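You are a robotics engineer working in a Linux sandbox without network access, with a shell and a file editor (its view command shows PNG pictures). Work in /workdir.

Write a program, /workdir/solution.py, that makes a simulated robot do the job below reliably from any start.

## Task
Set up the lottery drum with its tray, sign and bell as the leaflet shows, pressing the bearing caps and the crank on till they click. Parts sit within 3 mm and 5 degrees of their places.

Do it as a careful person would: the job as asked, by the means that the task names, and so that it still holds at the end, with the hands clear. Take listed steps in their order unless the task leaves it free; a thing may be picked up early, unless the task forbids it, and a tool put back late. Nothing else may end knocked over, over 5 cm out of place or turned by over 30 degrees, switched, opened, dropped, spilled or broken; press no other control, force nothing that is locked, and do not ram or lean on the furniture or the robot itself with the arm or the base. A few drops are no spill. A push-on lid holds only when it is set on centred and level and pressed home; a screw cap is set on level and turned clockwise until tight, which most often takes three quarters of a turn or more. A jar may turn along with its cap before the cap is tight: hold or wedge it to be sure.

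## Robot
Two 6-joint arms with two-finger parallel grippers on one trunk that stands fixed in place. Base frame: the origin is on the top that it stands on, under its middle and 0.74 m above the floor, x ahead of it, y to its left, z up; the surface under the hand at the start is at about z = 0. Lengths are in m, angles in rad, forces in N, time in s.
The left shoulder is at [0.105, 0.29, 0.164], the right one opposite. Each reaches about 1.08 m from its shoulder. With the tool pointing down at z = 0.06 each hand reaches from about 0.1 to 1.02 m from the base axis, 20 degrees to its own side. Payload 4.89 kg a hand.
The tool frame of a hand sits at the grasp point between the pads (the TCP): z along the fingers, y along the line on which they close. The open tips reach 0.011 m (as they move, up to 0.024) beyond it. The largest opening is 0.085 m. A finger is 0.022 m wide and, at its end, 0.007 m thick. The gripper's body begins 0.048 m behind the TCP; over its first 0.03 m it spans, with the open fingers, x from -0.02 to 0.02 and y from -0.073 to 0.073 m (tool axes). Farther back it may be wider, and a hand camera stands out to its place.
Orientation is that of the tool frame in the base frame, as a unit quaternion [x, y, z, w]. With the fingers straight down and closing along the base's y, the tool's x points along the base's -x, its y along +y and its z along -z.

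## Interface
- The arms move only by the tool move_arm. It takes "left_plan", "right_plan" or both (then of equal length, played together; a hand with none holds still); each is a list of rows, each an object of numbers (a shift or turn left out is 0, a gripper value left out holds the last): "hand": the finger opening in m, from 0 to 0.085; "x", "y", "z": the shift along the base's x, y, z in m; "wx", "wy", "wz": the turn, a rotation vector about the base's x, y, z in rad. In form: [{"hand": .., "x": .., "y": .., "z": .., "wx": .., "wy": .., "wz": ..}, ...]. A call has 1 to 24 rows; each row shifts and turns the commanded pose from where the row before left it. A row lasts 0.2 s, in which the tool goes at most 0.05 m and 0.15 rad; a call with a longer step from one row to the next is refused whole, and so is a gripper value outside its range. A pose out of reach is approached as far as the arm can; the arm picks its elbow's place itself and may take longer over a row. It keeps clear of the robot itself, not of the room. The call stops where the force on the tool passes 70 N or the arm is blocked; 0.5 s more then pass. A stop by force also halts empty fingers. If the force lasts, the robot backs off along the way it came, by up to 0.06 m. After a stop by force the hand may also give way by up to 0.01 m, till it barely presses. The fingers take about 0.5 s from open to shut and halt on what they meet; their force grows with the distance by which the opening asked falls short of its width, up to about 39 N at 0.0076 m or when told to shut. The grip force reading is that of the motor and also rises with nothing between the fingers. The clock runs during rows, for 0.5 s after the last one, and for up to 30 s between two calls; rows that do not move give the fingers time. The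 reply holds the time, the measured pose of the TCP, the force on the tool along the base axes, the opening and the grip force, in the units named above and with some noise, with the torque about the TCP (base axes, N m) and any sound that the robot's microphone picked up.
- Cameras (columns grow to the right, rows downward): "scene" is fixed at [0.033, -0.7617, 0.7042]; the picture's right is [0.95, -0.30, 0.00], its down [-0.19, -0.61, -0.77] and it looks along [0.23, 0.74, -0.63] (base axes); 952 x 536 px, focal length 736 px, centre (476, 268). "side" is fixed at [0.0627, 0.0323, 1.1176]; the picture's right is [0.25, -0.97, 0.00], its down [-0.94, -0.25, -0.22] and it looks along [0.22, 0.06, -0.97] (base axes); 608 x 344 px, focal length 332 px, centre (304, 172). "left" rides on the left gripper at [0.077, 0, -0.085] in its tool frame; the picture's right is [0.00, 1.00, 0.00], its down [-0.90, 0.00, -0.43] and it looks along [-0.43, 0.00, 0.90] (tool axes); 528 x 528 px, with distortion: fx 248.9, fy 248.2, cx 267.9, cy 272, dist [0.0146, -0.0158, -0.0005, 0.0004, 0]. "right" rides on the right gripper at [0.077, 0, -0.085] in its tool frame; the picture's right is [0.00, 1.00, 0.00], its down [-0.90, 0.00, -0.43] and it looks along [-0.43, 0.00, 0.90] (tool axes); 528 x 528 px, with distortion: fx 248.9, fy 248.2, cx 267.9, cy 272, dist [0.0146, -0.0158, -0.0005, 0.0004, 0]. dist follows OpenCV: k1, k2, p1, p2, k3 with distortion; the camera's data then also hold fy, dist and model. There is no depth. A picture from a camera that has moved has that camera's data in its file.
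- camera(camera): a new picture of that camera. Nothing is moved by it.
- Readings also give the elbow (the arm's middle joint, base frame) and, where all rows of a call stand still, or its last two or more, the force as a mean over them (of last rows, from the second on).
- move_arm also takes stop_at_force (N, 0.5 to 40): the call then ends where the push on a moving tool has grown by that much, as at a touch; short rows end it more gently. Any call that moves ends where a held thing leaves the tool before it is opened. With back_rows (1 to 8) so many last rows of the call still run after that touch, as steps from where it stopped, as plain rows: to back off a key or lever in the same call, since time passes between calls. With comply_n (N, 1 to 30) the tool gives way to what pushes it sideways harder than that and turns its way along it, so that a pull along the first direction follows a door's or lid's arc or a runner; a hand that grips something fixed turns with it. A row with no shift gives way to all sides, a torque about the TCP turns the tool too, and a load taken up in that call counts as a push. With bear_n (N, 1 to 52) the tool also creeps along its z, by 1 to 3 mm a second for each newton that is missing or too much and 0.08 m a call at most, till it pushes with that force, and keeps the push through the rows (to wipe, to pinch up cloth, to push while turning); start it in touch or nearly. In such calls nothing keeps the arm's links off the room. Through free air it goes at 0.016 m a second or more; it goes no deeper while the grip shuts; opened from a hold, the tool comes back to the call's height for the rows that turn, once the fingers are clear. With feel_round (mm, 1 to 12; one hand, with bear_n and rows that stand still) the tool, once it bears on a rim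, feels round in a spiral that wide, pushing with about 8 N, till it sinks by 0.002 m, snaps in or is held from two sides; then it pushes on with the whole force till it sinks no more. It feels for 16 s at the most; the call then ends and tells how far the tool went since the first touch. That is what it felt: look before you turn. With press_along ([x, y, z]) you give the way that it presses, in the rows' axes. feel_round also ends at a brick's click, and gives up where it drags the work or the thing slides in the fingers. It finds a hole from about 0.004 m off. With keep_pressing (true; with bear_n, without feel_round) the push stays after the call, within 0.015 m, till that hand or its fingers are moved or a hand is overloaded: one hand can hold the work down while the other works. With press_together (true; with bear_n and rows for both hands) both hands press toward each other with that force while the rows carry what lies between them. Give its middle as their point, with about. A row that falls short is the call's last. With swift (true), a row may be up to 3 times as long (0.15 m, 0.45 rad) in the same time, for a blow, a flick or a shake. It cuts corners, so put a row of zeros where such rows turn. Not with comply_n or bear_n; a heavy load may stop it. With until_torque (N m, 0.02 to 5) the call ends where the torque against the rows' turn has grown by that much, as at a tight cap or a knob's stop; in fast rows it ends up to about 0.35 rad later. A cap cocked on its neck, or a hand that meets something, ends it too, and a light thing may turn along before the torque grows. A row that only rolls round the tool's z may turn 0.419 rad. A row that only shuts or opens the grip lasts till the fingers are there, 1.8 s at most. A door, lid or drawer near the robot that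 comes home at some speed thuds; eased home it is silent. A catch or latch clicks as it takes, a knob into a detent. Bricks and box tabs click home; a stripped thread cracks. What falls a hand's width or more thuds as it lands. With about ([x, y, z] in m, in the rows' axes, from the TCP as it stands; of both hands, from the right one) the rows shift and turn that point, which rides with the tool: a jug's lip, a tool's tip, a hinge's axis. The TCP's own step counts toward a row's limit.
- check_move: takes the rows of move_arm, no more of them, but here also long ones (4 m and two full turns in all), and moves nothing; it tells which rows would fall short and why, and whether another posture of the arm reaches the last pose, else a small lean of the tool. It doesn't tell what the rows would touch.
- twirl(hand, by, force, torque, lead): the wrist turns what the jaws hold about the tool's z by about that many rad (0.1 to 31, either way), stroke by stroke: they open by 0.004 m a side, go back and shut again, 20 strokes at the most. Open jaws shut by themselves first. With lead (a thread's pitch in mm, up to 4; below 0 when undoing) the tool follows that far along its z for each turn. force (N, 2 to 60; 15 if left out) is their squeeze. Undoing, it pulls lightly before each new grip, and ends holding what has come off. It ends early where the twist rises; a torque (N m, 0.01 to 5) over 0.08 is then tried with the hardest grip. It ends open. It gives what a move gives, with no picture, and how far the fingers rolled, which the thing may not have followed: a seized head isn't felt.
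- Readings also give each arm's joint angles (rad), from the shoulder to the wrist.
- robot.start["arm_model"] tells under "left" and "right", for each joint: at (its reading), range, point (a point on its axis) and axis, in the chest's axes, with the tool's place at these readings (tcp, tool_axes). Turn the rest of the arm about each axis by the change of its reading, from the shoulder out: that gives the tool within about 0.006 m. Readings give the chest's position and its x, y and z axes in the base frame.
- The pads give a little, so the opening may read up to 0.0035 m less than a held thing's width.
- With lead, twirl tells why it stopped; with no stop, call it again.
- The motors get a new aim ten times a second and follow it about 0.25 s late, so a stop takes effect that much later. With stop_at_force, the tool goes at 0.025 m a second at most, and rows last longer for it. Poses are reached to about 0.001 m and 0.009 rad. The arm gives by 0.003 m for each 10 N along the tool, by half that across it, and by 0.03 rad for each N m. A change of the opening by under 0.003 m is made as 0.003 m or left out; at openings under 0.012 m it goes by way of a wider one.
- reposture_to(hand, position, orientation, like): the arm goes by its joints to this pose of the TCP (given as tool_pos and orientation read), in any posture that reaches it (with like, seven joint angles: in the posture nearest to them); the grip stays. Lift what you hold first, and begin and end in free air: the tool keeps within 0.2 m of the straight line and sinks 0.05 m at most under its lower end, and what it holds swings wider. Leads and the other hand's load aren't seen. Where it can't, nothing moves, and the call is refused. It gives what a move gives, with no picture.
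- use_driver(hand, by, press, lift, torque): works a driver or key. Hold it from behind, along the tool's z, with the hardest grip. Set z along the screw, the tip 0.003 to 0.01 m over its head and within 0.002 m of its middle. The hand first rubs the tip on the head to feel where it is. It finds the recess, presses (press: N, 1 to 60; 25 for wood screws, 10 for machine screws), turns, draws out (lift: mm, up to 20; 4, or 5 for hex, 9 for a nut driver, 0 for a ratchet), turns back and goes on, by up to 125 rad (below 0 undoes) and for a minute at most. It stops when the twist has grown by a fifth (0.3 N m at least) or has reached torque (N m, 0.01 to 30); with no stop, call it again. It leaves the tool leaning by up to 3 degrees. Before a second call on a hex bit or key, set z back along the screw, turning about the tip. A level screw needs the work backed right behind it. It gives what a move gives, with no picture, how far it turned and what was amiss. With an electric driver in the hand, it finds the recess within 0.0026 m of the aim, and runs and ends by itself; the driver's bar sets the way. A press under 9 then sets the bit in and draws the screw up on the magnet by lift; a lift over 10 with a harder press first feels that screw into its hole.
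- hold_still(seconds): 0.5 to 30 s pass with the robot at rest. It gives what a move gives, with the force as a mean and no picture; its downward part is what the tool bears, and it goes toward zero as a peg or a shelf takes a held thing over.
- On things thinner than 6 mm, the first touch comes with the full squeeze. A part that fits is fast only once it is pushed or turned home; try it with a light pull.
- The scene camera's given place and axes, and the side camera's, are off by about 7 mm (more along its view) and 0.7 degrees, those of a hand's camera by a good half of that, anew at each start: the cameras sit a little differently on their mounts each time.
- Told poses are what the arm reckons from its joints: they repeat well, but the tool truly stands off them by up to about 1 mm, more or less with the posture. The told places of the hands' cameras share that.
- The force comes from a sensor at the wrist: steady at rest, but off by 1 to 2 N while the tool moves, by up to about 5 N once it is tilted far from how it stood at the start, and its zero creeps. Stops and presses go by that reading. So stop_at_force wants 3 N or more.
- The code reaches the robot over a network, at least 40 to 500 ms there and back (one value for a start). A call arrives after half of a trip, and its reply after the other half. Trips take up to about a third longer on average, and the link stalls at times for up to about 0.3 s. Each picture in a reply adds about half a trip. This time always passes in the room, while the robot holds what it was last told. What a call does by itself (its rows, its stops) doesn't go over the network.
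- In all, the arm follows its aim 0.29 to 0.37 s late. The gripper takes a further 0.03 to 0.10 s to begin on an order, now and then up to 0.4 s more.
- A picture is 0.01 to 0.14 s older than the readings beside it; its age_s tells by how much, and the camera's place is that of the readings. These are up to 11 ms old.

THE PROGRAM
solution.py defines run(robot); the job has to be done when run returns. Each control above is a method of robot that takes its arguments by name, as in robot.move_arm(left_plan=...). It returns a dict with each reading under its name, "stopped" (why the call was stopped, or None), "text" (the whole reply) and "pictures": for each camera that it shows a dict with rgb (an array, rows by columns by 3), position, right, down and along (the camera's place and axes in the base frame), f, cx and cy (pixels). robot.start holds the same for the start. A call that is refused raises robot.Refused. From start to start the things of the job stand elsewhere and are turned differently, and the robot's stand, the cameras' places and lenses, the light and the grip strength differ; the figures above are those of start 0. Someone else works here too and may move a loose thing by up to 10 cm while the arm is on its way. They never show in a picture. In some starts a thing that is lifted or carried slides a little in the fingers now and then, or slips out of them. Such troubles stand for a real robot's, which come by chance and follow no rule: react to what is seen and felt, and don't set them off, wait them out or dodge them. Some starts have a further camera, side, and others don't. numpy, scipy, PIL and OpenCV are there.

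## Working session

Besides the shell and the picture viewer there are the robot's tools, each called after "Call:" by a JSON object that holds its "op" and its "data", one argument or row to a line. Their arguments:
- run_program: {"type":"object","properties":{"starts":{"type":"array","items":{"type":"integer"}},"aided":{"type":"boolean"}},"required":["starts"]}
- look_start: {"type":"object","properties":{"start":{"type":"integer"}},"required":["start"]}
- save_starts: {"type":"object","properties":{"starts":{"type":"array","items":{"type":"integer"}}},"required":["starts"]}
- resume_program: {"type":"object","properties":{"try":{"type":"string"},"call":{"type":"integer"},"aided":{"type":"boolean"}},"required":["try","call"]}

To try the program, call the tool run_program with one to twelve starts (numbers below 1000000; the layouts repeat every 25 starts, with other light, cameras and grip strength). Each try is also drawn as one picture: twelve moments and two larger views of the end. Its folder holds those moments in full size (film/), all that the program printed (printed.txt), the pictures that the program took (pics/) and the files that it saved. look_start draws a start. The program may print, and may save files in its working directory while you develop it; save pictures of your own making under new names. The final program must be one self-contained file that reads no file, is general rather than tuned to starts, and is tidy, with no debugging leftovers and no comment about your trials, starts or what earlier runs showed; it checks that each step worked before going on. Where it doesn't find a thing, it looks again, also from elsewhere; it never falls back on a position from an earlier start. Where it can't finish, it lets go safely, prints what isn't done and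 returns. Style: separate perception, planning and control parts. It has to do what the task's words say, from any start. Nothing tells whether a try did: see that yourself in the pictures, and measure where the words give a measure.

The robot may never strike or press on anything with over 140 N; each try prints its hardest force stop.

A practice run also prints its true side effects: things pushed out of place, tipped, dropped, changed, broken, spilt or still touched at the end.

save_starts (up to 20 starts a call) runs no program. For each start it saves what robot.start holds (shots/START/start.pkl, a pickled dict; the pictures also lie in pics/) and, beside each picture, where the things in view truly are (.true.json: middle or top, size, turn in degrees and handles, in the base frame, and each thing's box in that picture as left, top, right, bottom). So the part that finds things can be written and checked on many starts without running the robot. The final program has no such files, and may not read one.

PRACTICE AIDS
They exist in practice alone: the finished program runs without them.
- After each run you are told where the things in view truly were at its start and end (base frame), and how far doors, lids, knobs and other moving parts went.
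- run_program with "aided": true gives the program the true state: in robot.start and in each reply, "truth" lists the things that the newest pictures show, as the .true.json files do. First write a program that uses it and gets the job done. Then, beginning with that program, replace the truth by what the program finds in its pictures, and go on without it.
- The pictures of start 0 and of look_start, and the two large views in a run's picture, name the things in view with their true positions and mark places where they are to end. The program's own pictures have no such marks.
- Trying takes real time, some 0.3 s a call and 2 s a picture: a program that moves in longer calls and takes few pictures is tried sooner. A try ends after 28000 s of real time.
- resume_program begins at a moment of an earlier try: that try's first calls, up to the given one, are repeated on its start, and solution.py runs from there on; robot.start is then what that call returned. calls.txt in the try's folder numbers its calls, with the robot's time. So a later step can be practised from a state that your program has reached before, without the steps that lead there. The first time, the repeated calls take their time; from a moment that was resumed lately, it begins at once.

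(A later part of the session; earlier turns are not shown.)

```bash
cd /workdir && cat runs/018_start4/printed.txt | cut -c1-260
```

```text
   9   10s   looked at [ 0.4  -0.21  0.02] from [ 0.32 -0.21  0.44]
  12   15s   looked at [0.32 0.28 0.02] from [0.32 0.28 0.44]
  12   15s find base 0.500
  12   15s    search base 7 0.72[ 0.38 -0.    0.  ] -77deg 0.36[ 0.38 -0.    0.  ] 103deg 0.20[ 0.38 -0.01 -0.  ] 179deg 0.19[0.38 0.01 0.  ] -1deg
  23   36s   mount right [ 2.6 -3.  -0.3  0.3 -0.  -0.1]
  37   65s   mount left [-4.5  0.1  1.6 -0.  -0.1  0. ]
  37   65s find rack 0.620
  37   65s    search rack 13 0.77[ 0.28  0.27 -0.  ] 41deg 0.44[ 0.28  0.27 -0.  ] -146deg 0.37[0.28 0.27 0.  ] -125deg 0.36[ 0.42 -0.5  -0.  ] -165deg
  37   65s find drum 0.620
  37   65s    search drum 13 0.74[ 0.43 -0.23  0.07] -74deg 0.74[ 0.43 -0.23  0.07] -74deg 0.29[ 0.43 -0.23  0.07] -45deg 0.27[ 0.44 -0.23  0.07] 135deg
  37   65s find tray 0.620
  37   65s    search tray 13 0.87[ 0.09  0.04 -0.  ] -87deg 0.44[ 0.1   0.04 -0.  ] 154deg 0.41[ 0.1   0.04 -0.  ] 120deg 0.41[ 0.1   0.04 -0.  ] 62deg
  37   65s find bell 0.620
  37   65s    search bell 13 0.74[ 0.24 -0.35 -0.  ] 53deg 0.73[ 0.24 -0.35 -0.  ] 28deg 0.71[ 0.23 -0.36 -0.  ] 1deg
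  37   65s find crank 0.620
  37   65s    search crank 13 0.81[ 0.22 -0.17  0.01] -96deg 0.47[ 0.23 -0.18  0.01] -111deg 0.44[ 0.51 -0.06  0.01] 10deg 0.41[ 0.39 -0.49  0.01] -170deg
  37   65s find cap 1 0.720
  37   65s    search cap 1 13 0.89[ 0.23 -0.05 -0.  ] -16deg 0.87[0.06 0.16 0.  ] -104deg 0.87[0.06 0.16 0.  ] -104deg 0.82[0.06 0.16 0.  ] 73deg
  37   65s find cap 2 0.720
  37   65s    search cap 2 13 0.87[0.06 0.16 0.  ] -104deg 0.87[0.06 0.16 0.  ] -104deg 0.82[0.06 0.16 0.  ] 73deg 0.43[ 0.06  0.16 -0.  ] 131deg
  37   65s == checkpoint before post 1 cpu 33 pics 11
  37   65s pick post 1 right w12/23 slant 0 cost 0.94
  45  114s    measured post 1 [ 0.3 -0.5 -0.   0.  -0.   0. ] [0.86 1.  ]
  51  124s    between fingers 0.87 [ 0.1  0.  -0.3 -0.   0.   0. ]
  53  126s    between fingers 0.84 [ 0.5 -0.  -0.6  0.  -0.  -0. ]
  54  129s seat right [0.4  0.04 0.02] 13deg
  61  149s    in hand 0.88/0.84 bias [ 0.5 -0.  -0.6  0.  -0.  -0. ] diff [-0.3  0.   0.5 -0.   0.2  0. ] px 0.22 taken [ 0.  0. -0.  0.  0.  0.] w 12.0
  61  149s    truth-model in tool [ 0.9 -0.3 -0.4] tilt 0
  61  149s    measured base [-0.1  0.7  0.   0.   0.   0.1] [0.78 0.96]
  61  149s    truth base [ 0.5 -0.7 16. ] yaw -0.1 tilt 0 [0.0, 0.031]
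  64  158s     > {'stop_at_force': 4.5} stopped: stopped in row 17 (right hand): force [-0.9 -0.4  0.3]
  64  158s    in seat [ 0.4 -0.2  0.2  0.1 -0.  -0.2] force [-0.5 -0.7  1.4]
  67  162s   shows post 1 0.94 1.0
  67  162s   truth post [-286.7  -34.5   74. ] yaw 117.9 tilt 0 [0.008, 0.14]
  67  162s   truth post [-38.7  34.1  72. ] yaw 89.9 tilt 0 [0.006, 0.138]
  67  162s == checkpoint before post 2 cpu 35 pics 18
  67  162s pick post 2 left w12/32 slant 0 cost 0.41
  75  177s    measured post 2 [-0.7  0.4  0.   0.  -0.  -0. ] [0.87 1.  ]
  81  187s    between fingers 0.87 [ 0.5  0.  -0.2  0.  -0.1  0. ]
  83  189s    between fingers 0.75 [ 5.6 -0.  -4.9 -0.  -2.1  0. ]
  84  193s seat left [ 0.42 -0.03  0.02] 13deg
  93  214s    in hand 0.86/0.75 bias [ 5.6 -0.  -4.9 -0.  -2.1  0. ] diff [-2.9  0.   2.8 -0.   1.5  0. ] px 0.59 taken [ 0.  0. -0.  0.  0.  0.] w 12.0
  93  214s    truth-model in tool [ 1.5  0.2 -0.2] tilt 0
  93  214s    measured base [-0.2 -0.4  0.   0.   0.  -0.1] [0.84 0.91]
  93  214s    truth base [ 0.6 -0.3 16. ] yaw 0.0 tilt 0 [0.0, 0.031]
  98  224s     > {'stop_at_force': 4.5} stopped: stopped in row 8 (left hand): force [ 1.7  0.6 -0.5]
  99  228s     > {'stop_at_force': 8} stopped: stopped in row 18 (left hand): force [ 1.8 -0.1  0.8]
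  99  228s    in seat [ 1.   0.   0.3  0.2 -0.2 -0.3] force [ 1.1 -0.1  1.2]
 102  232s   shows post 2 0.93 1.0
 102  232s   truth post [39.5 34.9 72. ] yaw 90.0 tilt 0 [0.006, 0.138]
 102  232s   truth post [-38.6  34.4  72. ] yaw 90.0 tilt 0 [0.006, 0.138]
 102  232s == checkpoint before tray cpu 37 pics 25
 102  232s pick tray left w70/85 slant 15 cost 1.62
 108  247s    measured tray [ 0.9 -0.4  0.   0.  -0.   0.3] [0.8 1. ]
 114  257s    between fingers 0.05 [-0.  -0.   1.1  0.  -0.4 -0. ]
 116  262s  ! pick: it is not between the fingers
tray: it is not between the fingers.
 116  262s find tray
 123  280s    looked at [0.09 0.04 0.02] from [0.09 0.04 0.36]
 123  280s    search tray 1 0.87[ 0.11 -0.02 -0.  ] 94deg 0.85[ 0.11 -0.02  0.02] 93deg 0.62[ 0.1  -0.01  0.04] -159deg 0.60[ 0.09 -0.01  0.04] 8deg
 123  280s  _closer tray [ 0.11 -0.02 -0.  ] 94deg
 127  288s     looked at [ 0.11 -0.02  0.01] from [ 0.1  -0.02  0.25]
 131  297s     looked at [ 0.11 -0.02  0.01] from [ 0.11 -0.18  0.22]
 131  297s     search tray 2 0.90[ 0.11 -0.02 -0.  ] -87deg 0.86[ 0.11 -0.02  0.02] 93deg 0.38[ 0.11 -0.02 -0.  ] 115deg 0.41[ 0.11 -0.02  0.02] 112deg
 131  297s    closer 0.90 [ 0.11 -0.02 -0.  ] -87deg
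 131  297s pick tray right w70/85 slant 0 cost 1.07
 137  313s    measured tray [ 0.3 -0.7 -0.  -0.   0.   0.1] [0.84 1.  ]
 143  322s    between fingers 0.73 [-0.6 -0.   1.   0.  -1.1 -0. ]
 145  325s    between fingers 0.71 [-0.4  0.   0.3  0.  -0.7 -0. ]
 146  329s seat right [ 0.3  -0.02  0.02] -77deg
 152  343s    in hand 0.70/0.71 bias [-0.4  0.   0.3  0.  -0.7 -0. ] diff [ 0.5 -0.  -0.7 -0.   0.8  0. ] px 0.33 taken [-0.  0.  0.  0.  0.  0.] w 70.1
 152  343s    truth-model in tool [ 0.7 -0.1 -0.2] tilt 0
 152  343s    measured base [ 0.6  0.4  0.  -0.   0.   0.1] [0.71 0.83]
 152  343s    truth base [ 0.  -0.7 16. ] yaw -0.1 tilt 0 [0.0, 0.031]
 157  354s     > {'stop_at_force': 4.5} stopped: stopped in row 10 (right hand): force [0.2 0.1 0.8]
 157  354s    in seat [ 0.4 -0.1 -0.2  0.  -0.  -0.2] force [ 1.1 -0.3  1.3]
 160  358s   shows tray 0.85 0.94
 160  358s   truth tray [  0.5 -73.7  27. ] yaw 179.9 tilt 0 [0.017, 0.037]
 160  358s == checkpoint before drum cpu 43 pics 38
 160  358s pick drum right w54/74 slant 0 cost 0.12
 166  371s    measured drum [ 0.4  0.8 -0.  -0.   0.  -0. ] [0.77 1.  ]
 172  381s    between fingers 0.84 [-0.1  0.   0.1 -0.  -0.1  0. ]
 174  384s    between fingers 0.81 [-0.  -0.   0.3 -0.  -0.   0. ]
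 175  388s seat right [0.41 0.01 0.12] -77deg
 180  395s    in hand 0.86/0.81 bias [-0.  -0.   0.3 -0.  -0.   0. ] diff [-0.  -0.  -0.2 -0.   0.1  0. ] px 0.10 taken [0. 0. 0. 0. 0. 0.] w 54.0
 180  395s    truth-model in tool [ 0.6 -0.5  0.8] tilt 90
 180  395s    measured base [-0.4  0.   0.  -0.   0.  -0.1] [0.64 0.54]
 180  395s    truth base [ 0.4 -0.7 16. ] yaw -0.0 tilt 0 [0.0, 0.031]
 183  408s     > {'stop_at_force': 4.5} stopped: stopped in row 24 (right hand): force [-1.7 -0.1 -2.8]
 183  408s    in seat [-0.1  0.6  0.3  0.3 -0.   0.2] force [-1.5  0.1 -0.4]
 186  412s   shows drum 0.78 1.0
 186  412s   truth drum [  8.5  34.4 117. ] yaw 90.0 tilt 90 [0.047, 0.187]
 186  412s == checkpoint before cap 1 cpu 45 pics 45
 186  412s pick cap 1 left w37/57 slant 15 cost 1.69
 194  431s    measured cap 1 [-0.4 -0.3 -0.  -0.  -0.  -0.2] [0.87 1.  ]
 200  440s    between fingers 0.88 [ 0.2  0.  -0.1 -0.   0.2 -0. ]
 202  443s    between fingers 0.85 [ 0.1 -0.   0.2 -0.  -0.2  0. ]
 203  446s seat left [0.4  0.04 0.13] -167deg
 209  459s    in hand 0.93/0.85 bias [ 0.1 -0.   0.2 -0.  -0.2  0. ] diff [-0.6  0.   0.1  0.   1.4 -0. ] px 0.21 taken [0. 0. 0. 0. 0. 0.] w 36.7
 209  459s    truth-model in tool [0.1 0.5 0.1] tilt 0
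 209  459s    measured base [-0.2 -0.5  0.   0.   0.  -0.1] [0.71 0.45]
 209  459s    truth base [ 0.6 -0.2 16. ] yaw 0.1 tilt 0 [0.0, 0.031]
 214  468s     > {'stop_at_force': 4.5} stopped: stopped in row 7 (left hand): force [0.9 0.4 0.8]
 215  470s     > {'stop_at_force': 8} stopped: stopped in row 6 (left hand): force [0.1 0.1 0.1]
 215  470s     stuck at [ 0.2 -0.6  8.8]
 216  473s     > {'bear_n': 10, 'feel_round': 4} stopped: stopped in row 2 (left hand): it sank and bears again, or is held from two sides; the commanded pose is now the measured one | the left tool went since the first touch: [-0.0003, 0.0005, -0.0074] [ 0.6 
 216  473s    in seat [-0.2  0.   1.6  0.5  0.1  0.3] force [-0.3 -0.7  2.2]
 218  477s press_cap cap 1
 222  487s    > {'stop_at_force': 5} stopped: stopped in row 16 (left hand): force [ 0.9 -0.1  0.9]
 223  489s    > {'bear_n': np.float64(16.0)}  [-2.7  1.  16.6]
 224  491s    > {'bear_n': np.float64(25.0)} heard: snap [-4.6  0.9 24.3]
 225  493s == checkpoint before cap 2 cpu 48 pics 51
 225  493s pick cap 2 right w37/57 slant 15 cost 2.08
 234  514s    measured cap 2 [ 0.7 -0.4  0.   0.   0.   0.7] [0.81 1.  ]
 240  524s    between fingers 0.85 [-0.6  0.  -0.  -0.   0.7  0. ]
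 242  527s    between fingers 0.85 [-1.1 -0.   0.5  0.   1.  -0. ]
 243  530s seat right [ 0.42 -0.03  0.13] -167deg
 251  548s    in hand 0.74/0.85 bias [-1.1 -0.   0.5  0.   1.  -0. ] diff [-0.1  0.   0.3 -0.  -0.7 -0. ] px 0.16 taken [ 0.  0. -0.  0.  0.  0.] w 36.7
 251  548s    truth-model in tool [0.3 0.  0. ] tilt 1
 251  548s    measured base [-0.7  0.3  0.   0.  -0.   0.2] [0.81 0.44]
 251  548s    truth base [ 1.3 -0.6 16. ] yaw -0.1 tilt 0 [0.0, 0.031]
 256  557s     > {'stop_at_force': 4.5} stopped: stopped in row 6 (right hand): force [0.5 0.5 0.7]
 257  560s     > {'stop_at_force': 8} stopped: stopped in row 5 (right hand): force [0.1 0.2 0.5]
 257  560s     stuck at [-0.2  0.2 10.3]
 258  577s     > {'bear_n': 10, 'feel_round': 4} the right tool went since the first touch: [0.0013, 0.0001, 0.0001] [ 2.6 -0.8  7.6]
 260  580s   ! _slide_in: it did not go into its seat
 260  580s  ! seat: it did not go into its seat
cap 2: it did not go into its seat.
 261  582s seat right [ 0.42 -0.03  0.13] -167deg
 266  588s    in hand 0.78/0.85 bias [-1.1 -0.   0.5  0.   1.  -0. ] diff [ 0.6  0.   0.  -0.  -1.3  0. ] px 0.20 taken [ 0.  0. -0.  0.  0.  0.] w 36.7
 266  588s    truth-model in tool [0.5 0.  0. ] tilt 0
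 266  588s    measured base [-0.3 -0.   0.  -0.  -0.  -0.1] [0.83 0.43]
 266  588s    truth base [ 1.6 -0.5 16. ] yaw -0.1 tilt 0 [0.0, 0.031]
 271  598s     > {'stop_at_force': 4.5} stopped: stopped in row 7 (right hand): force [ 0.3 -0.5 -0.1]
 272  600s     > {'stop_at_force': 8} stopped: stopped in row 6 (right hand): force [0.5 0.1 0. ]
 272  600s     stuck at [ 0.3  1.  10.4]
 273  611s     > {'bear_n': 10, 'feel_round': 4} stopped: stopped in row 2 (right hand): it sank and bears again, or is held from two sides; the commanded pose is now the measured one | the right tool went since the first touch: [-0.0002, -0.004, -0.0089] [ 0.
 273  611s    in seat [ 0.6  2.4  1.4 -1.  -0.1 -0.1] force [0.  0.  2.2]
 275  615s press_cap cap 2
 281  628s    > {'stop_at_force': 5} stopped: stopped in row 16 (right hand): force [0.  0.  1.2]
 282  630s    > {'bear_n': np.float64(16.0)}  [ 0.2 -0.9 15.9]
 283  632s    > {'bear_n': np.float64(25.0)} heard: snap [-1.5 -1.9 23.9]
 284  634s == checkpoint before crank cpu 52 pics 59
 284  634s   plan_carry right w22/42 slant 0 cost 1.12 3.4s
 284  634s turn_drum -1.571 0.349
 287  640s     looked at [ 0.41 -0.    0.12] from [ 0.41 -0.01  0.35]
 290  643s     looked at [ 0.41 -0.    0.12] from [0.53 0.05 0.34]
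 290  643s     measured base [ 1.1 -0.1  0.   0.  -0.  -0. ] [0.76 0.55]
 290  643s     truth base [ 0.4 -0.5 16. ] yaw -0.0 tilt 0 [0.0, 0.031]
 290  643s     roll score 0.84 0.4s
 290  643s    drum roll 8.8
 290  643s    truth drum [  8.6  34.6 117. ] yaw 90.0 tilt 90 [0.038, 0.196]
 290  643s    truth crank [ 151.6 -216.2   11. ] yaw -108.0 tilt 90 [0.0, 0.022]
 290  643s    stroke ('left', -49) 0.1s
 309  683s     looked at [ 0.41 -0.    0.12] from [0.48 0.   0.35]
 313  690s     looked at [ 0.41 -0.    0.12] from [0.37 0.06 0.35]
 313  690s     measured base [-0.1 -0.6  0.   0.  -0.  -0.1] [0.77 0.52]
 313  690s     truth base [ 0.5  0.1 16. ] yaw 0.1 tilt 0 [0.0, 0.031]
 313  690s     roll score 0.75 0.5s
 313  690s    drum roll -45.2
 313  690s    truth drum [  9.5  35.  117. ] yaw -89.9 tilt 90 [0.019, 0.215]
 313  690s    truth crank [ 152.1 -215.3   11. ] yaw -107.9 tilt 90 [0.0, 0.022]
 313  690s    stroke ('left', -45) 0.0s
 329  720s     looked at [ 0.41 -0.    0.12] from [0.49 0.   0.35]
 332  726s     looked at [ 0.41 -0.    0.12] from [0.37 0.06 0.35]
 332  726s     measured base [-0.1  0.2  0.   0.  -0.  -0. ] [0.77 0.52]
 332  726s     truth base [ 0.6 -0.1 16. ] yaw 0.1 tilt 0 [0.0, 0.031]
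 332  726s     roll score 0.77 0.5s
 332  726s    drum roll -87.7
 332  726s    truth drum [  9.7  34.8 117. ] yaw -89.9 tilt 90 [0.045, 0.189]
 332  726s    truth crank [ 152.3 -215.5   11. ] yaw -107.9 tilt 90 [0.0, 0.022]
 332  726s    stroke ('left', -2) 0.0s
 349  757s     looked at [ 0.41 -0.    0.12] from [0.42 0.   0.35]
 352  760s     looked at [ 0.41 -0.    0.12] from [0.54 0.08 0.32]
 352  760s     measured base [ 0.2 -0.4  0.   0.   0.  -0. ] [0.75 0.54]
 352  760s     truth base [ 0.5  0.3 16. ] yaw 0.1 tilt 0 [0.0, 0.031]
 352  760s     roll score 0.70 0.5s
 352  760s    drum roll -90.2
 352  760s    truth drum [  9.5  35.1 117. ] yaw -88.9 tilt 90 [0.047, 0.187]
 352  760s    truth crank [ 152.3 -215.    11. ] yaw -107.9 tilt 90 [0.0, 0.022]
 352  760s   plan_carry right w22/42 slant 0 cost 1.12 3.0s
 352  760s pick crank right w22/42 slant 0 cost 1.12
 360  783s    measured crank [ 0.7  0.   0.3 -0.   0.2 -0. ] [0.73 1.  ]
 366  793s    between fingers 0.66 [ 0.6  0.  -0.9 -0.  -1.2  0. ]
 368  795s    between fingers 0.65 [ 0.5  0.  -0.7 -0.  -1.6  0. ]
 369  798s press_crank right [ 0.42 -0.04  0.12] -77deg [0.39 0.08 0.13] 103deg
 371  804s   ! go_over: the right hand did not get there (it fell short)
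 371  804s  ! press_crank: the right hand did not get there (it fell short)
crank: the right hand did not get there (it fell short).
 372  806s press_crank right [ 0.42 -0.04  0.12] -77deg [0.39 0.08 0.13] 103deg
 382  828s    in hand 0.56/0.65 bias [ 0.5  0.  -0.7 -0.  -1.6  0. ] diff [-0.1 -0.   0.2 -0.  -0.2  0. ] px 0.13 taken [0. 0. 0. 0. 0. 0.] w 20.8
 382  828s    truth-model in tool [-0.7 -0.5  0.4] tilt 91
 382  828s    measured base [ 0.6  1.  -0.  -0.  -0.   0.3] [0.68 0.55]
 382  828s    truth base [-0.1 -0.7 16. ] yaw -0.1 tilt 0 [0.0, 0.031]
 391  846s     > {'stop_at_force': 4.5} stopped: stopped in row 17 (right hand): force [-0.6 -1.3  0.2]
 391  846s    in seat [-0.7  0.2  0.5 -0.3  0.4  0.4] force [-0.5 -1.4  1.1]
 398  855s    > {} heard: snap [-1.2 20.2 -0.4] [ -0.6 -20.6   5.1]
 405  866s == checkpoint before drum's turn cpu 67 pics 81
 405  866s turn_drum 0.000 0.873
 410  874s     looked at [ 0.41 -0.    0.12] from [0.41 0.01 0.35]
 413  879s     looked at [ 0.41 -0.    0.12] from [0.28 0.08 0.32]
 413  879s     measured base [-0.2 -0.2 -0.   0.   0.  -0.1] [0.78 0.54]
 413  879s     truth base [ 0.1 -0.6 16. ] yaw -0.1 tilt 0 [0.0, 0.031]
 413  879s     roll score 0.66 1.1s
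 413  879s    drum roll -57.7
 413  879s    truth drum [  8.2  34.5 117. ] yaw -90.1 tilt 90 [0.022, 0.212]
 413  879s    truth crank [ 78.6  15.1 104. ] yaw -90.1 tilt 90 [0.077, 0.132]
 413  879s    stroke ('left', 58) 0.0s
 432  918s     looked at [ 0.41 -0.    0.12] from [0.42 0.   0.35]
 435  922s     looked at [ 0.41 -0.    0.12] from [0.54 0.08 0.32]
 435  922s     measured base [-0.3 -0.8 -0.  -0.  -0.  -0.1] [0.78 0.53]
 435  922s     truth base [ 0.3  0.2 16. ] yaw 0.1 tilt 0 [0.0, 0.031]
 435  922s     roll score 0.67 1.1s
 435  922s    drum roll -1.7
 435  922s    truth drum [  9.6  36.1 117. ] yaw -89.9 tilt 90 [0.046, 0.188]
 435  922s    truth crank [80.6 37.2 94. ] yaw 92.1 tilt 90 [0.06, 0.128]
 435  922s == checkpoint before sign cpu 71 pics 87
 435  922s pick sign left w6/26 slant 0 cost 0.83
 438  928s    shows rack 0.36 0.98
 440  933s    measured sign [-0.5  0.4 -0.   0.   0.  -0.1] [0.92 1.  ]
 446  943s    between fingers 0.70 [ 1.7  0.  -4.4 -0.  -0.6  0. ]
 448  945s    between fingers 0.67 [ 2.   0.  -2.1 -0.   2.8  0. ]
 449  948s seat left [0.39 0.09 0.02] 103deg
 456  969s    in hand 0.77/0.67 bias [ 2.   0.  -2.1 -0.   2.8  0. ] diff [ 0.3  0.  -1.6  0.  -2.   0. ] px 1.36 taken [0. 0. 0. 0. 0. 0.] w 6.0
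 456  969s    truth-model in tool [-0.9 -0.2  0.4] tilt 0
 456  969s    measured base [ 0.3  0.2  0.  -0.   0.  -0.1] [0.65 0.46]
 456  969s    truth base [-0.  0. 16.] yaw 0.1 tilt 0 [0.0, 0.031]
 461  978s     > {'stop_at_force': 4.5} stopped: stopped in row 6 (left hand): force [0.3 0.2 0.4]
 462  980s     > {'stop_at_force': 8} stopped: stopped in row 5 (left hand): force [0.4 0.3 0.8]
 462  980s     stuck at [ 0.7  0.1 13.8]
 463  986s     > {'bear_n': 10, 'feel_round': 4} stopped: stopped in row 2 (left hand): it sank and bears again, or is held from two sides; the commanded pose is now the measured one | the left tool went since the first touch: [-0.0012, 0.0012, -0.0139] [ 0.2 
 463  986s    in seat [ 1.4  0.4 -0.1 -0.3 -0.4  0.2] force [-0.2  0.  -0.1]
 466  991s   shows sign 0.95 1.0
 466  991s   truth sign [-88.4  39.7  58. ] yaw -179.9 tilt 0 [0.008, 0.108]
 466  991s == checkpoint before bell cpu 73 pics 94
 466  991s pick bell right w16/36 slant 15 cost 0.90
 473 1009s    measured bell [-0.5 -0.8  0.   0.   0.   0.8] [0.8  0.99]
 479 1019s    between fingers 0.64 [-0.4  0.  -0.2 -0.   0.1  0. ]
 481 1021s    between fingers 0.57 [-1.9  0.   0.8 -0.   1.2  0. ]
 482 1024s seat right [0.29 0.07 0.02] -167deg
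 489 1042s    in hand 0.63/0.57 bias [-1.9  0.   0.8 -0.   1.2  0. ] diff [-0.6  0.   1.2 -0.   0.4  0. ] px 0.33 taken [ 0. -0. -0.  0.  0.  0.] w 16.3
 489 1042s    truth-model in tool [-0.1  0.2  0.8] tilt 0
 489 1042s    measured base [-0.2  0.9 -0.   0.   0.   0.2] [0.79 0.48]
 489 1042s    truth base [ 0.2 -0.9 16. ] yaw -0.1 tilt 0 [0.0, 0.031]
 494 1053s     > {'stop_at_force': 4.5} stopped: stopped in row 13 (right hand): force [-0.1 -0.1  0.3]
 494 1053s    in seat [-0.4 -0.1  0.4  0.1 -0.2 -0. ] force [-0.1  0.8  2.3]
 497 1057s   shows bell 0.63 1.0
 497 1057s   truth bell [-85.  -67.4  70. ] yaw 75.9 tilt 0 [0.022, 0.118]
The lottery drum is set up.
 499 1061s END cpu 76 pics 101
```

View /workdir/runs/018_start4/film.png

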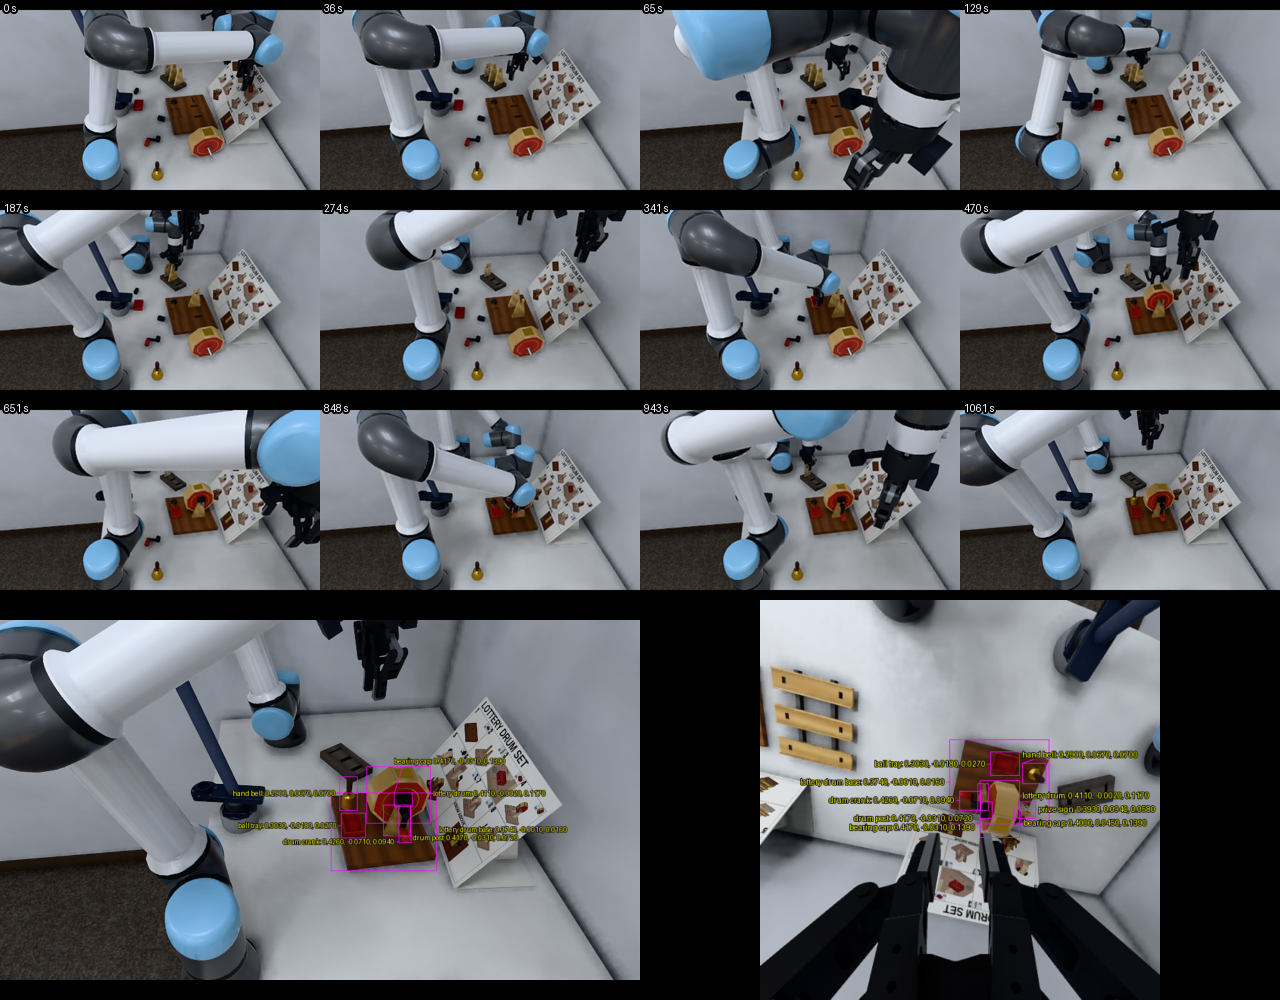

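```bash
cd /workdir && grep -v "looked at\|truth base\|  search " runs/018_start0/printed.txt | cut -c1-230 | sed -n '8,140p'
```

```text
  37   64s find crank 0.620
  37   64s find cap 1 0.720
  37   64s find cap 2 0.720
  37   64s == checkpoint before post 1 cpu 39 pics 11
  37   64s pick post 1 left w12/23 slant 0 cost 0.42
  43  108s    measured post 1 [ 0.3  0.5 -0.  -0.  -0.   0.3] [0.88 1.  ]
  49  118s    between fingers 0.85 [ 0.4  0.  -0.2 -0.  -0.3  0. ]
  51  120s    between fingers 0.75 [ 3.8  0.  -2.9 -0.  -1.8  0. ]
  52  123s seat left [0.44 0.06 0.02] 8deg
  58  135s    in hand 0.77/0.75 bias [ 3.8  0.  -2.9 -0.  -1.8  0. ] diff [ 1.8  0.  -0.8 -0.  -0.9  0. ] px 0.46 taken [0. 0. 0. 0. 0. 0.] w 12.1
  58  135s    truth-model in tool [0.7 0.2 0.3] tilt 0
  58  135s    measured base [-0.5 -0.1  0.   0.   0.   0. ] [0.79 0.96]
  63  146s     > {'stop_at_force': 4.5} stopped: stopped in row 16 (left hand): force [0.1 0.4 1.1]
  63  146s    in seat [ 0.6 -0.8  0.3  0.1 -0.1  0.2] force [-0.1  0.6  1.2]
  66  150s   shows post 1 0.94 1.0
  66  150s   truth post [-277.5   61.2   74. ] yaw 110.9 tilt 0 [0.008, 0.14]
  66  150s   truth post [-38.8  35.4  72. ] yaw 89.9 tilt 0 [0.006, 0.138]
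  66  150s == checkpoint before post 2 cpu 41 pics 18
  66  150s pick post 2 left w12/32 slant 0 cost 0.09
  71  157s    measured post 2 [ 0.3  0.3 -0.  -0.  -0.   0.3] [0.94 1.  ]
  77  166s    between fingers 0.82 [ 0.2  0.  -0.4 -0.   0.   0. ]
  79  168s    between fingers 0.73 [ 3.4  0.  -2.9 -0.  -1.4  0. ]
  80  171s seat left [ 0.45 -0.02  0.02] 8deg
  86  184s    in hand 0.80/0.73 bias [ 3.4  0.  -2.9 -0.  -1.4  0. ] diff [ 1.5  0.  -1.7 -0.  -0.7  0. ] px 0.31 taken [ 0.  0. -0.  0.  0.  0.] w 12.1
  86  184s    truth-model in tool [ 0.2  0.4 -0.1] tilt 1
  86  184s    measured base [ 0.2  0.3 -0.   0.   0.   0. ] [0.79 0.9 ]
  91  195s     > {'stop_at_force': 4.5} stopped: stopped in row 17 (left hand): force [-0.1  0.1  0.9]
  91  195s    in seat [ 0.2 -0.1  0.3 -0.2 -0.   0.1] force [-0.4  0.2  1.2]
  94  199s   shows post 2 0.96 1.0
  94  199s   truth post [38.7 34.2 72. ] yaw 89.9 tilt 0 [0.006, 0.138]
  94  199s   truth post [-38.9  35.1  72. ] yaw 89.9 tilt 0 [0.006, 0.138]
  94  199s == checkpoint before tray cpu 43 pics 25
  94  199s pick tray right w50/70 slant 0 cost 0.54
 102  217s    measured tray [ 1.  -0.1 -0.   0.  -0.   0.3] [0.82 1.  ]
 107  225s    between fingers 0.76 [-0.  -0.  -0.4  0.   0.1 -0. ]
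 109  228s    between fingers 0.69 [ 0.8 -0.  -1.1  0.   0.1 -0. ]
 110  231s seat right [0.34 0.   0.02] -82deg
 116  244s    in hand 0.68/0.69 bias [ 0.8 -0.  -1.1  0.   0.1 -0. ] diff [-0.7  0.  -0.2 -0.  -0.1  0. ] px 0.71 taken [-0.7  0.  -0.2 -0.  -0.1  0. ] w 50.0
 116  244s    truth-model in tool [ 1.5  0.2 -0.1] tilt 0
 116  244s    measured base [ 0.8 -0.1  0.   0.   0.  -0.2] [0.65 0.77]
 121  253s     > {'stop_at_force': 4.5} stopped: stopped in row 7 (right hand): force [0.5 0.4 1. ]
 122  255s     > {'stop_at_force': 8} stopped: stopped in row 5 (right hand): force [0.9 0.2 0.6]
 122  255s     stuck at [-0.5  0.6  4.5]
 123  267s     > {'bear_n': 10, 'feel_round': 4} stopped: stopped in row 2 (right hand): it sank and bears again, or is held from two sides; the commanded pose is now the measured one | the right tool went since the first touch: [
 123  267s    in seat [-1.1 -2.4  1.8 -0.3  0.9  1. ] force [-0.2 -0.2  0.8]
 126  271s   shows tray 0.76 1.0
 126  271s   truth tray [ -2.8 -76.1  30. ] yaw 1.1 tilt 4 [0.017, 0.042]
 126  271s == checkpoint before drum cpu 44 pics 32
 126  271s pick drum right w54/74 slant 0 cost 0.13
 131  280s    measured drum [-0.4  1.1 -0.  -0.   0.   0.1] [0.78 1.  ]
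 137  289s    between fingers 0.73 [-0.   0.  -0.8 -0.   0.   0. ]
 139  292s    between fingers 0.70 [ 0.1  0.  -0.7 -0.  -0.2  0. ]
 140  295s seat right [0.44 0.02 0.12] -82deg
 145  302s    in hand 0.84/0.70 bias [ 0.1  0.  -0.7 -0.  -0.2  0. ] diff [-0.5  0.   0.5 -0.   0.2  0. ] px 0.22 taken [0. 0. 0. 0. 0. 0.] w 54.0
 145  302s    truth-model in tool [-0.  -0.1  0.6] tilt 90
 145  302s    measured base [-0.2 -2.6  0.  -0.  -0.   0.8] [0.67 0.57]
 150  317s     > {'stop_at_force': 4.5} stopped: stopped in row 24 (right hand): force [ 0.8  0.4 -2.1]
 150  317s    in seat [-0.3  0.1  0.3 -0.2 -0.1  0. ] force [-0.5  0.5  1.1]
 153  321s   shows drum 0.72 1.0
 153  321s   truth drum [  8.9  35.  117. ] yaw -89.7 tilt 90 [0.047, 0.187]
 153  321s == checkpoint before cap 1 cpu 46 pics 39
 153  321s pick cap 1 left w37/57 slant 15 cost 1.59
 161  337s    measured cap 1 [-0.1 -0.3  0.  -0.  -0.   0. ] [0.88 1.  ]
 167  346s    between fingers 0.55 [ 0.4  0.  -0.6 -0.  -0.5  0. ]
 169  348s    between fingers 0.62 [ 0.2  0.   0.1 -0.  -1.9  0. ]
 170  351s seat left [0.43 0.05 0.13] -171deg
 176  363s    in hand 0.39/0.62 bias [ 0.2  0.   0.1 -0.  -1.9  0. ] diff [ 2.2  0.  -1.6 -0.  -1.7  0. ] px 0.64 taken [ -0.    0.    3.6   0.  -15.6  -0. ] w 36.7
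 176  363s    truth-model in tool [ 5.1  0.1 -3.9] tilt 0
 176  363s    measured base [ 0.3  0.2  0.  -0.  -0.   0.2] [0.71 0.46]
 181  374s     > {'stop_at_force': 4.5} stopped: stopped in row 9 (left hand): force [ 0.2  0.4 -1.1]
 182  376s     > {'stop_at_force': 8} stopped: stopped in row 6 (left hand): force [ 0.3 -0.1 -1. ]
 182  376s     stuck at [0.4 0.2 6.2]
 183  394s     > {'bear_n': 10, 'feel_round': 4} the left tool went since the first touch: [-0.0025, 0.0009, 0.0003] [4.4 0.8 5.9]
 187  400s   ! _slide_in: it did not go into its seat
 187  400s  ! seat: it did not go into its seat
cap 1: it did not go into its seat.
 188  401s seat left [0.43 0.05 0.13] -171deg
 192  407s    > {'stop_at_force': 8} stopped: stopped in row 10 (left hand): force [ 0.5 -0.1 -0.5]
 193  409s  ! seat: the left hand was stopped on its way down
cap 1: the left hand was stopped on its way down.
 194  410s seat left [0.43 0.05 0.13] -171deg
 198  415s    > {'stop_at_force': 8} stopped: stopped in row 10 (left hand): force [ 0.   0.2 -0.4]
 199  417s  ! seat: the left hand was stopped on its way down
cap 1: the left hand was stopped on its way down.
 200  418s seat left [0.43 0.05 0.13] -171deg
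 204  423s    > {'stop_at_force': 8} stopped: stopped in row 10 (left hand): force [ 0.1 -0.1 -0.7]
 205  425s  ! seat: the left hand was stopped on its way down
cap 1: the left hand was stopped on its way down.
 206  426s seat left [0.43 0.05 0.13] -171deg
 210  431s    > {'stop_at_force': 8} stopped: stopped in row 10 (left hand): force [ 0.5  0.4 -0.5]
 211  433s  ! seat: the left hand was stopped on its way down
cap 1: the left hand was stopped on its way down.
 212  434s seat left [0.43 0.05 0.13] -171deg
 216  439s    > {'stop_at_force': 8} stopped: stopped in row 10 (left hand): force [-0.2  0.   0. ]
 217  441s  ! seat: the left hand was stopped on its way down
cap 1: the left hand was stopped on its way down.
 218  442s seat left [0.43 0.05 0.13] -171deg
 222  447s    > {'stop_at_force': 8} stopped: stopped in row 10 (left hand): force [ 0.   0.1 -0.6]
 223  449s  ! seat: the left hand was stopped on its way down
cap 1: the left hand was stopped on its way down.
 224  450s seat left [0.43 0.05 0.13] -171deg
 228  455s    > {'stop_at_force': 8} stopped: stopped in row 10 (left hand): force [0.2 0.1 0. ]
 229  457s  ! seat: the left hand was stopped on its way down
cap 1: the left hand was stopped on its way down.
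Stopped: gave up on the cap 1.
 230  458s set_down left [ 0.19 -0.12 -0.  ] 180deg
 236  473s    in hand 0.97/0.92 bias [ 0.3  0.   0.1 -0.  -1.9  0. ] diff [-3.2 -0.   3.4 -0.  -1.3  0. ] px 1.31 taken [-3.2 -0.   3.4 -0.  -1.3  0. ] w 36.7
 236  473s    truth-model in tool [ 9.1  0.  -7.1] tilt 16
 238  479s    > {'stop_at_force': 4} stopped: stopped in row 17 (left hand): force [ 1.1 -0.1 -0.7]
Not done: cap 1, cap 2, crank, sign, bell.
 243  492s END cpu 51 pics 54
```

```bash
cd /workdir && grep -v "looked at\|truth base\|  search " runs/018_start1/printed.txt | cut -c1-230 | sed -n '8,170p'
```

```text
  39   56s find crank 0.620
  39   56s find cap 1 0.720
  39   56s  _closer cap 1 [ 0.36 -0.51  0.  ] 11deg
  50  108s    closer 0.58 [ 0.35 -0.51  0.  ] 12deg
  50  108s find cap 2 0.720
  50  108s  _closer cap 2 [ 0.44 -0.49  0.  ] 12deg
  58  129s    closer 0.63 [ 0.44 -0.49  0.  ] -169deg
  58  129s == checkpoint before post 1 cpu 49 pics 15
  58  129s pick post 1 right w12/23 slant 0 cost 0.66
  64  141s    measured post 1 [ 0.8 -0.5 -0.   0.  -0.   0.6] [0.9 1. ]
  70  149s    between fingers 0.83 [-0.3  0.  -0.  -0.  -0.   0. ]
  72  150s    between fingers 0.77 [-0.3  0.  -0.1 -0.  -0.   0. ]
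  73  153s seat right [ 0.3  -0.05  0.02] -3deg
  76  156s    shows cap 2 0.32 1.0
  79  166s    in hand 0.66/0.77 bias [-0.3  0.  -0.1 -0.  -0.   0. ] diff [ 2.6  0.  -0.7 -0.  -0.3  0. ] px 1.40 taken [-0.  0.  0.  0.  0.  0.] w 12.2
  79  166s    truth-model in tool [ 0.4  0.4 12.8] tilt 0
  79  166s    measured base [-0.  -0.5 -0.  -0.  -0.   0.2] [0.8  0.96]
  84  173s     > {'stop_at_force': 4.5} stopped: stopped in row 9 (right hand): force [-0.5 -0.8  0.3]
  85  175s     > {'stop_at_force': 8} stopped: stopped in row 5 (right hand): force [-0.3 -0.5  0.1]
  85  175s     stuck at [-0.9 -0.  12.6]
  86  192s     > {'bear_n': 10, 'feel_round': 4} the right tool went since the first touch: [0.0009, -0.0021, -0.001] [-2.3  2.3  7.8]
  89  196s   ! _slide_in: it did not go into its seat
  89  196s  ! seat: it did not go into its seat
post 1: it did not go into its seat.
  90  197s seat right [ 0.3  -0.05  0.02] -3deg
  93  199s    shows cap 2 0.39 1.0
  96  208s    in hand 0.71/0.77 bias [-0.3  0.  -0.1 -0.  -0.   0. ] diff [ 2.5  0.  -2.7 -0.  -3.2  0. ] px 1.65 taken [-0.  0.  0.  0.  0.  0.] w 12.2
  96  208s    truth-model in tool [ 1.6  0.  11.7] tilt 1
  96  208s    measured base [ 0.1  0.1  0.   0.  -0.   0. ] [0.77 0.96]
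 101  215s     > {'stop_at_force': 4.5} stopped: stopped in row 9 (right hand): force [ 2.1 -0.5 -0.1]
 102  217s     > {'stop_at_force': 8} stopped: stopped in row 5 (right hand): force [ 1.5 -0.9 -0.3]
 102  217s     stuck at [ 1.1  0.2 11.5]
 103  234s     > {'bear_n': 10, 'feel_round': 4} the right tool went since the first touch: [0.0038, 0.0014, -0.0012] [-7.4 -3.   8.1]
 108  241s   ! _slide_in: it did not go into its seat
 108  241s  ! seat: it did not go into its seat
post 1: it did not go into its seat.
 109  242s seat right [ 0.3  -0.05  0.02] -3deg
 112  244s    shows cap 2 0.36 1.0
 115  252s    in hand 0.79/0.77 bias [-0.3  0.  -0.1 -0.  -0.   0. ] diff [-1.  -0.   3.1  0.   0.9 -0. ] px 1.24 taken [-0.  0.  0.  0.  0.  0.] w 12.2
 115  252s    truth-model in tool [ 0.6 -0.6  9.5] tilt 1
 115  252s    measured base [ 1.5 -0.4  0.   0.  -0.   0.4] [0.77 0.96]
 116  254s     > {'stop_at_force': 5} stopped: stopped in row 5 (right hand): force [-0.6 -0.8 -1.3]
 117  255s   ! _slide_in: it met something on the way to its seat
 117  255s  ! seat: it met something on the way to its seat
post 1: it met something on the way to its seat.
 118  256s seat right [ 0.3  -0.05  0.02] -2deg
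 121  258s    shows cap 2 0.36 1.0
 124  267s    in hand 0.77/0.77 bias [-0.3  0.  -0.1 -0.  -0.   0. ] diff [-0.9  0.   2.8 -0.   0.8  0. ] px 1.12 taken [-0.  0.  0.  0.  0.  0.] w 12.2
 124  267s    truth-model in tool [-0.  -0.   9.4] tilt 1
 124  267s    measured base [-0.2 -0.1  0.   0.  -0.  -0. ] [0.76 0.96]
 125  269s     > {'stop_at_force': 5} stopped: stopped in row 5 (right hand): force [-0.2  0.  -0.9]
 126  270s   ! _slide_in: it met something on the way to its seat
 126  270s  ! seat: it met something on the way to its seat
post 1: it met something on the way to its seat.
 127  271s seat right [ 0.3  -0.05  0.02] -2deg
 130  273s    shows cap 2 0.34 1.0
 133  283s    in hand 0.80/0.77 bias [-0.3  0.  -0.1 -0.  -0.   0. ] diff [-1.4  0.   3.5 -0.   1.1  0. ] px 1.30 taken [-0.  0.  0.  0.  0.  0.] w 12.2
 133  283s    truth-model in tool [0.  0.2 9.6] tilt 1
 133  283s    measured base [-0.   0.1  0.   0.  -0.  -0. ] [0.75 0.96]
 138  291s     > {'stop_at_force': 4.5} stopped: stopped in row 11 (right hand): force [-0.4  0.   0. ]
 139  292s     > {'stop_at_force': 8} stopped: stopped in row 5 (right hand): force [-0.2 -0.3  0.3]
 139  292s     stuck at [-0.3 -0.2 10. ]
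 140  310s     > {'bear_n': 10, 'feel_round': 4} the right tool went since the first touch: [0.0009, -0.0026, -0.0014] [2.6 2.8 4.7]
 145  316s   ! _slide_in: it did not go into its seat
 145  316s  ! seat: it did not go into its seat
post 1: it did not go into its seat.
 146  317s seat right [ 0.3  -0.05  0.02] -2deg
 149  319s    shows cap 2 0.37 1.0
 152  328s    in hand 0.61/0.77 bias [-0.3  0.  -0.1 -0.  -0.   0. ] diff [ 1.4  0.  -1.  -0.   2.   0. ] px 1.95 taken [ 4.7  0.   8.4 -0.  -1.4  0. ] w 12.2
 152  328s    truth-model in tool [-1.2 -0.3 -0.2] tilt 1
 152  328s    measured base [-0.4  0.4  0.  -0.  -0.   0.1] [0.77 0.96]
 157  337s     > {'stop_at_force': 4.5} stopped: stopped in row 16 (right hand): force [ 0.3 -0.8  0.2]
 157  337s    in seat [ 0.7 -0.4  0.9  0.2 -0.1  0.2] force [ 0.5 -0.4  1.3]
 160  340s   shows post 1 0.96 1.0
 160  340s   truth post [222.3 139.8  74. ] yaw -79.0 tilt 0 [0.008, 0.14]
 160  340s   truth post [-40.1  35.5  72. ] yaw -90.0 tilt 0 [0.006, 0.138]
 160  340s == checkpoint before post 2 cpu 59 pics 32
 160  340s pick post 2 right w12/32 slant 0 cost 0.66
 164  352s    shows rack 0.38 0.81
 166  355s    measured post 2 [-0.1 -1.2 -0.   0.   0.   0.5] [0.93 1.  ]
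 172  362s    between fingers 0.80 [-0.8  0.   0.5 -0.   0.1  0. ]
 174  364s    between fingers 0.70 [ 2.3  0.  -2.1 -0.  -1.1  0. ]
 175  366s seat right [0.3  0.03 0.02] -2deg
 181  378s    in hand 0.81/0.70 bias [ 2.3  0.  -2.1 -0.  -1.1  0. ] diff [-2.4  0.   2.2 -0.   1.3  0. ] px 0.47 taken [0. 0. 0. 0. 0. 0.] w 12.2
 181  378s    truth-model in tool [0.6 0.1 0.2] tilt 0
 181  378s    measured base [-0.7 -0.5 -0.  -0.  -0.  -0.1] [0.79 0.9 ]
 186  385s     > {'stop_at_force': 4.5} stopped: stopped in row 8 (right hand): force [ 0.  -0.8 -0.9]
 187  390s     > {'stop_at_force': 8} stopped: stopped in row 18 (right hand): force [-0.8  0.   0.5]
 187  390s    in seat [-0.1 -0.2  0.1  0.5 -0.   0. ] force [-1.   0.4  1.2]
 190  393s   shows post 2 0.93 1.0
 190  393s   truth post [38.7 34.7 72. ] yaw -89.9 tilt 0 [0.006, 0.138]
 190  393s   truth post [-39.4  35.9  72. ] yaw -89.9 tilt 0 [0.006, 0.138]
 190  393s == checkpoint before tray cpu 60 pics 39
 190  393s pick tray right w70/85 slant 0 cost 1.05
 197  409s    measured tray [0.1 0.9 0.  0.  0.  0. ] [0.76 0.84]
 203  416s    between fingers 0.71 [-0.1  0.  -0.3 -0.  -0.2  0. ]
 205  418s    between fingers 0.70 [-0.8 -0.   0.3  0.  -0.5 -0. ]
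 206  421s seat right [ 0.41 -0.02  0.02] -92deg
 208  423s     > {} stopped: stopped in row 9 (right hand): the held thing left the tool; the commanded pose is now the measured one [ 0.4 -0.4 -0.4]
 208  423s   ! go_over: the right hand did not get there (stopped in row 9 (right hand): the held thing left the tool; the commanded pose is now the measured one)
 208  423s  ! seat: the right hand did not get there (stopped in row 9 (right hand): the held thing left the tool; the commanded pose is now the measured one)
tray: the right hand did not get there (stopped in row 9 (right hand): the held thing left the tool; the commanded pose is now the measured one).
The tray slipped out of the right hand.
 209  424s find tray
 212  426s  _closer tray [ 0.12 -0.03 -0.  ] -71deg
 220  439s    closer 0.90 [ 0.12 -0.03 -0.  ] -71deg
 220  439s pick tray right w70/85 slant 0 cost 1.53
 226  453s    measured tray [-0.4  0.9 -0.   0.   0.   0.1] [0.72 0.7 ]
 232  460s    between fingers 0.77 [-0.3 -0.   0.   0.  -0.1  0. ]
 234  463s    between fingers 0.77 [-0.4  0.   0.7 -0.  -0.6 -0. ]
 235  465s seat right [ 0.41 -0.02  0.02] -92deg
 240  478s    > {'stop_at_force': 8} stopped: stopped in row 6 (right hand): the held thing left the tool; the commanded pose is now the measured one [0.5 0.  0. ]
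 241  481s  ! seat: the right hand was stopped on its way down
tray: the right hand was stopped on its way down.
The tray slipped out of the right hand.
 242  482s find tray
 245  484s  _closer tray [ 0.4  -0.01  0.02] -93deg
 253  496s    closer 0.95 [ 0.4  -0.01  0.02] -93deg
 253  496s pick tray right w50/70 slant 0 cost 0.50
 257  505s    shows rack 0.44 0.43
 257  505s    shows drum 0.53 0.83
 259  511s    measured tray [ 0.9  0.2  0.   0.   0.  -0.2] [0.93 1.  ]
 264  517s    between fingers 0.77 [ 0.2  0.  -1.1 -0.   0.4 -0. ]
 266  519s    between fingers 0.70 [ 0.3  0.  -1.6 -0.   0.7  0. ]
 267  521s seat right [ 0.41 -0.02  0.02] -92deg
 270  523s    shows rack 0.42 0.42
 273  531s    in hand 0.75/0.70 bias [ 0.3  0.  -1.6 -0.   0.7  0. ] diff [ 0.1  0.   0.1 -0.   0.5  0. ] px 0.31 taken [-0.  0.  0.  0.  0.  0.] w 49.9
 273  531s    truth-model in tool [ 0.5 -0.3  0.1] tilt 0
 273  531s    measured base [-0.8 -0.2 -0.  -0.  -0.   0.1] [0.49 0.76]
 278  539s     > {'stop_at_force': 4.5} stopped: stopped in row 7 (right hand): force [ 0.4 -0.3  0.8]
 279  540s     > {'stop_at_force': 8} stopped: stopped in row 5 (right hand): force [ 0.2 -0.7  0.3]
 279  540s     stuck at [ 0.9 -0.6  5. ]
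 280  544s     > {'bear_n': 10, 'feel_round': 4} stopped: stopped in row 2 (right hand): it sank and bears again, or is held from two sides; the commanded pose is now the measured one | the right tool went since the first touch: [
 280  544s    in seat [ 0.3 -1.3 -0.2  0.1 -0.1 -0.3] force [ 0.3 -0.1  1.2]
 283  547s   shows tray 0.93 1.0
 283  547s   truth tray [  0.2 -72.5  27. ] yaw 180.0 tilt 0 [0.017, 0.037]
 283  547s == checkpoint before drum cpu 72 pics 61
 283  547s pick drum right w54/74 slant 0 cost 0.27
 288  556s    measured drum [ 0.5  0.3 -0.  -0.  -0.  -0.2] [0.75 1.  ]
 294  564s    between fingers 0.80 [-0.7 -0.   0.2 -0.   0.  -0. ]
 296  566s    between fingers 0.64 [-0.2  0.   0.   0.   0.1  0. ]
 297  568s seat right [ 0.3  -0.02  0.12] 88deg
 303  580s    in hand 0.43/0.64 bias [-0.2  0.   0.   0.   0.1  0. ] diff [-0.9 -0.   1.9 -0.   0.7 -0. ] px 0.94 taken [-0.1  0.   7.2 -0.  -0.1  0. ] w 54.1
 303  580s    truth-model in tool [0.4 0.3 0.5] tilt 90
 303  580s    measured base [ 1.5 -0.1  0.   0.  -0.  -0.1] [0.7  0.55]
 308  593s     > {'stop_at_force': 4.5} stopped: stopped in row 24 (right hand): force [ 0.2 -0.3 -2.8]
 308  593s    in seat [ 0.4 -0.1  0.4 -0.3 -0.   0. ] force [-0.3 -0.3 -0.2]
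 311  596s   shows drum 0.89 1.0
 311  596s   truth drum [  9.  35. 117.] yaw -98.9 tilt 90 [0.048, 0.186]
 311  596s == checkpoint before cap 1 cpu 75 pics 68
 311  596s   plan_carry None 0.9s
 311  596s   plan_carry None 1.0s
 311  596s   plan_carry None 1.2s
 311  596s   plan_carry None 1.1s
 311  596s   plan_carry None 1.1s
 311  596s   plan_relay None 4.4s
cap 1: no hand can take it to its place.
 311  596s find cap 1
 314  606s  _closer cap 1 [ 0.36 -0.51  0.02] 12deg
 322  622s    closer 0.58 [ 0.36 -0.49  0.01] 9deg
 322  622s   plan_carry None 0.2s
 322  622s   plan_carry None 1.2s
 322  622s   plan_carry None 1.2s
```

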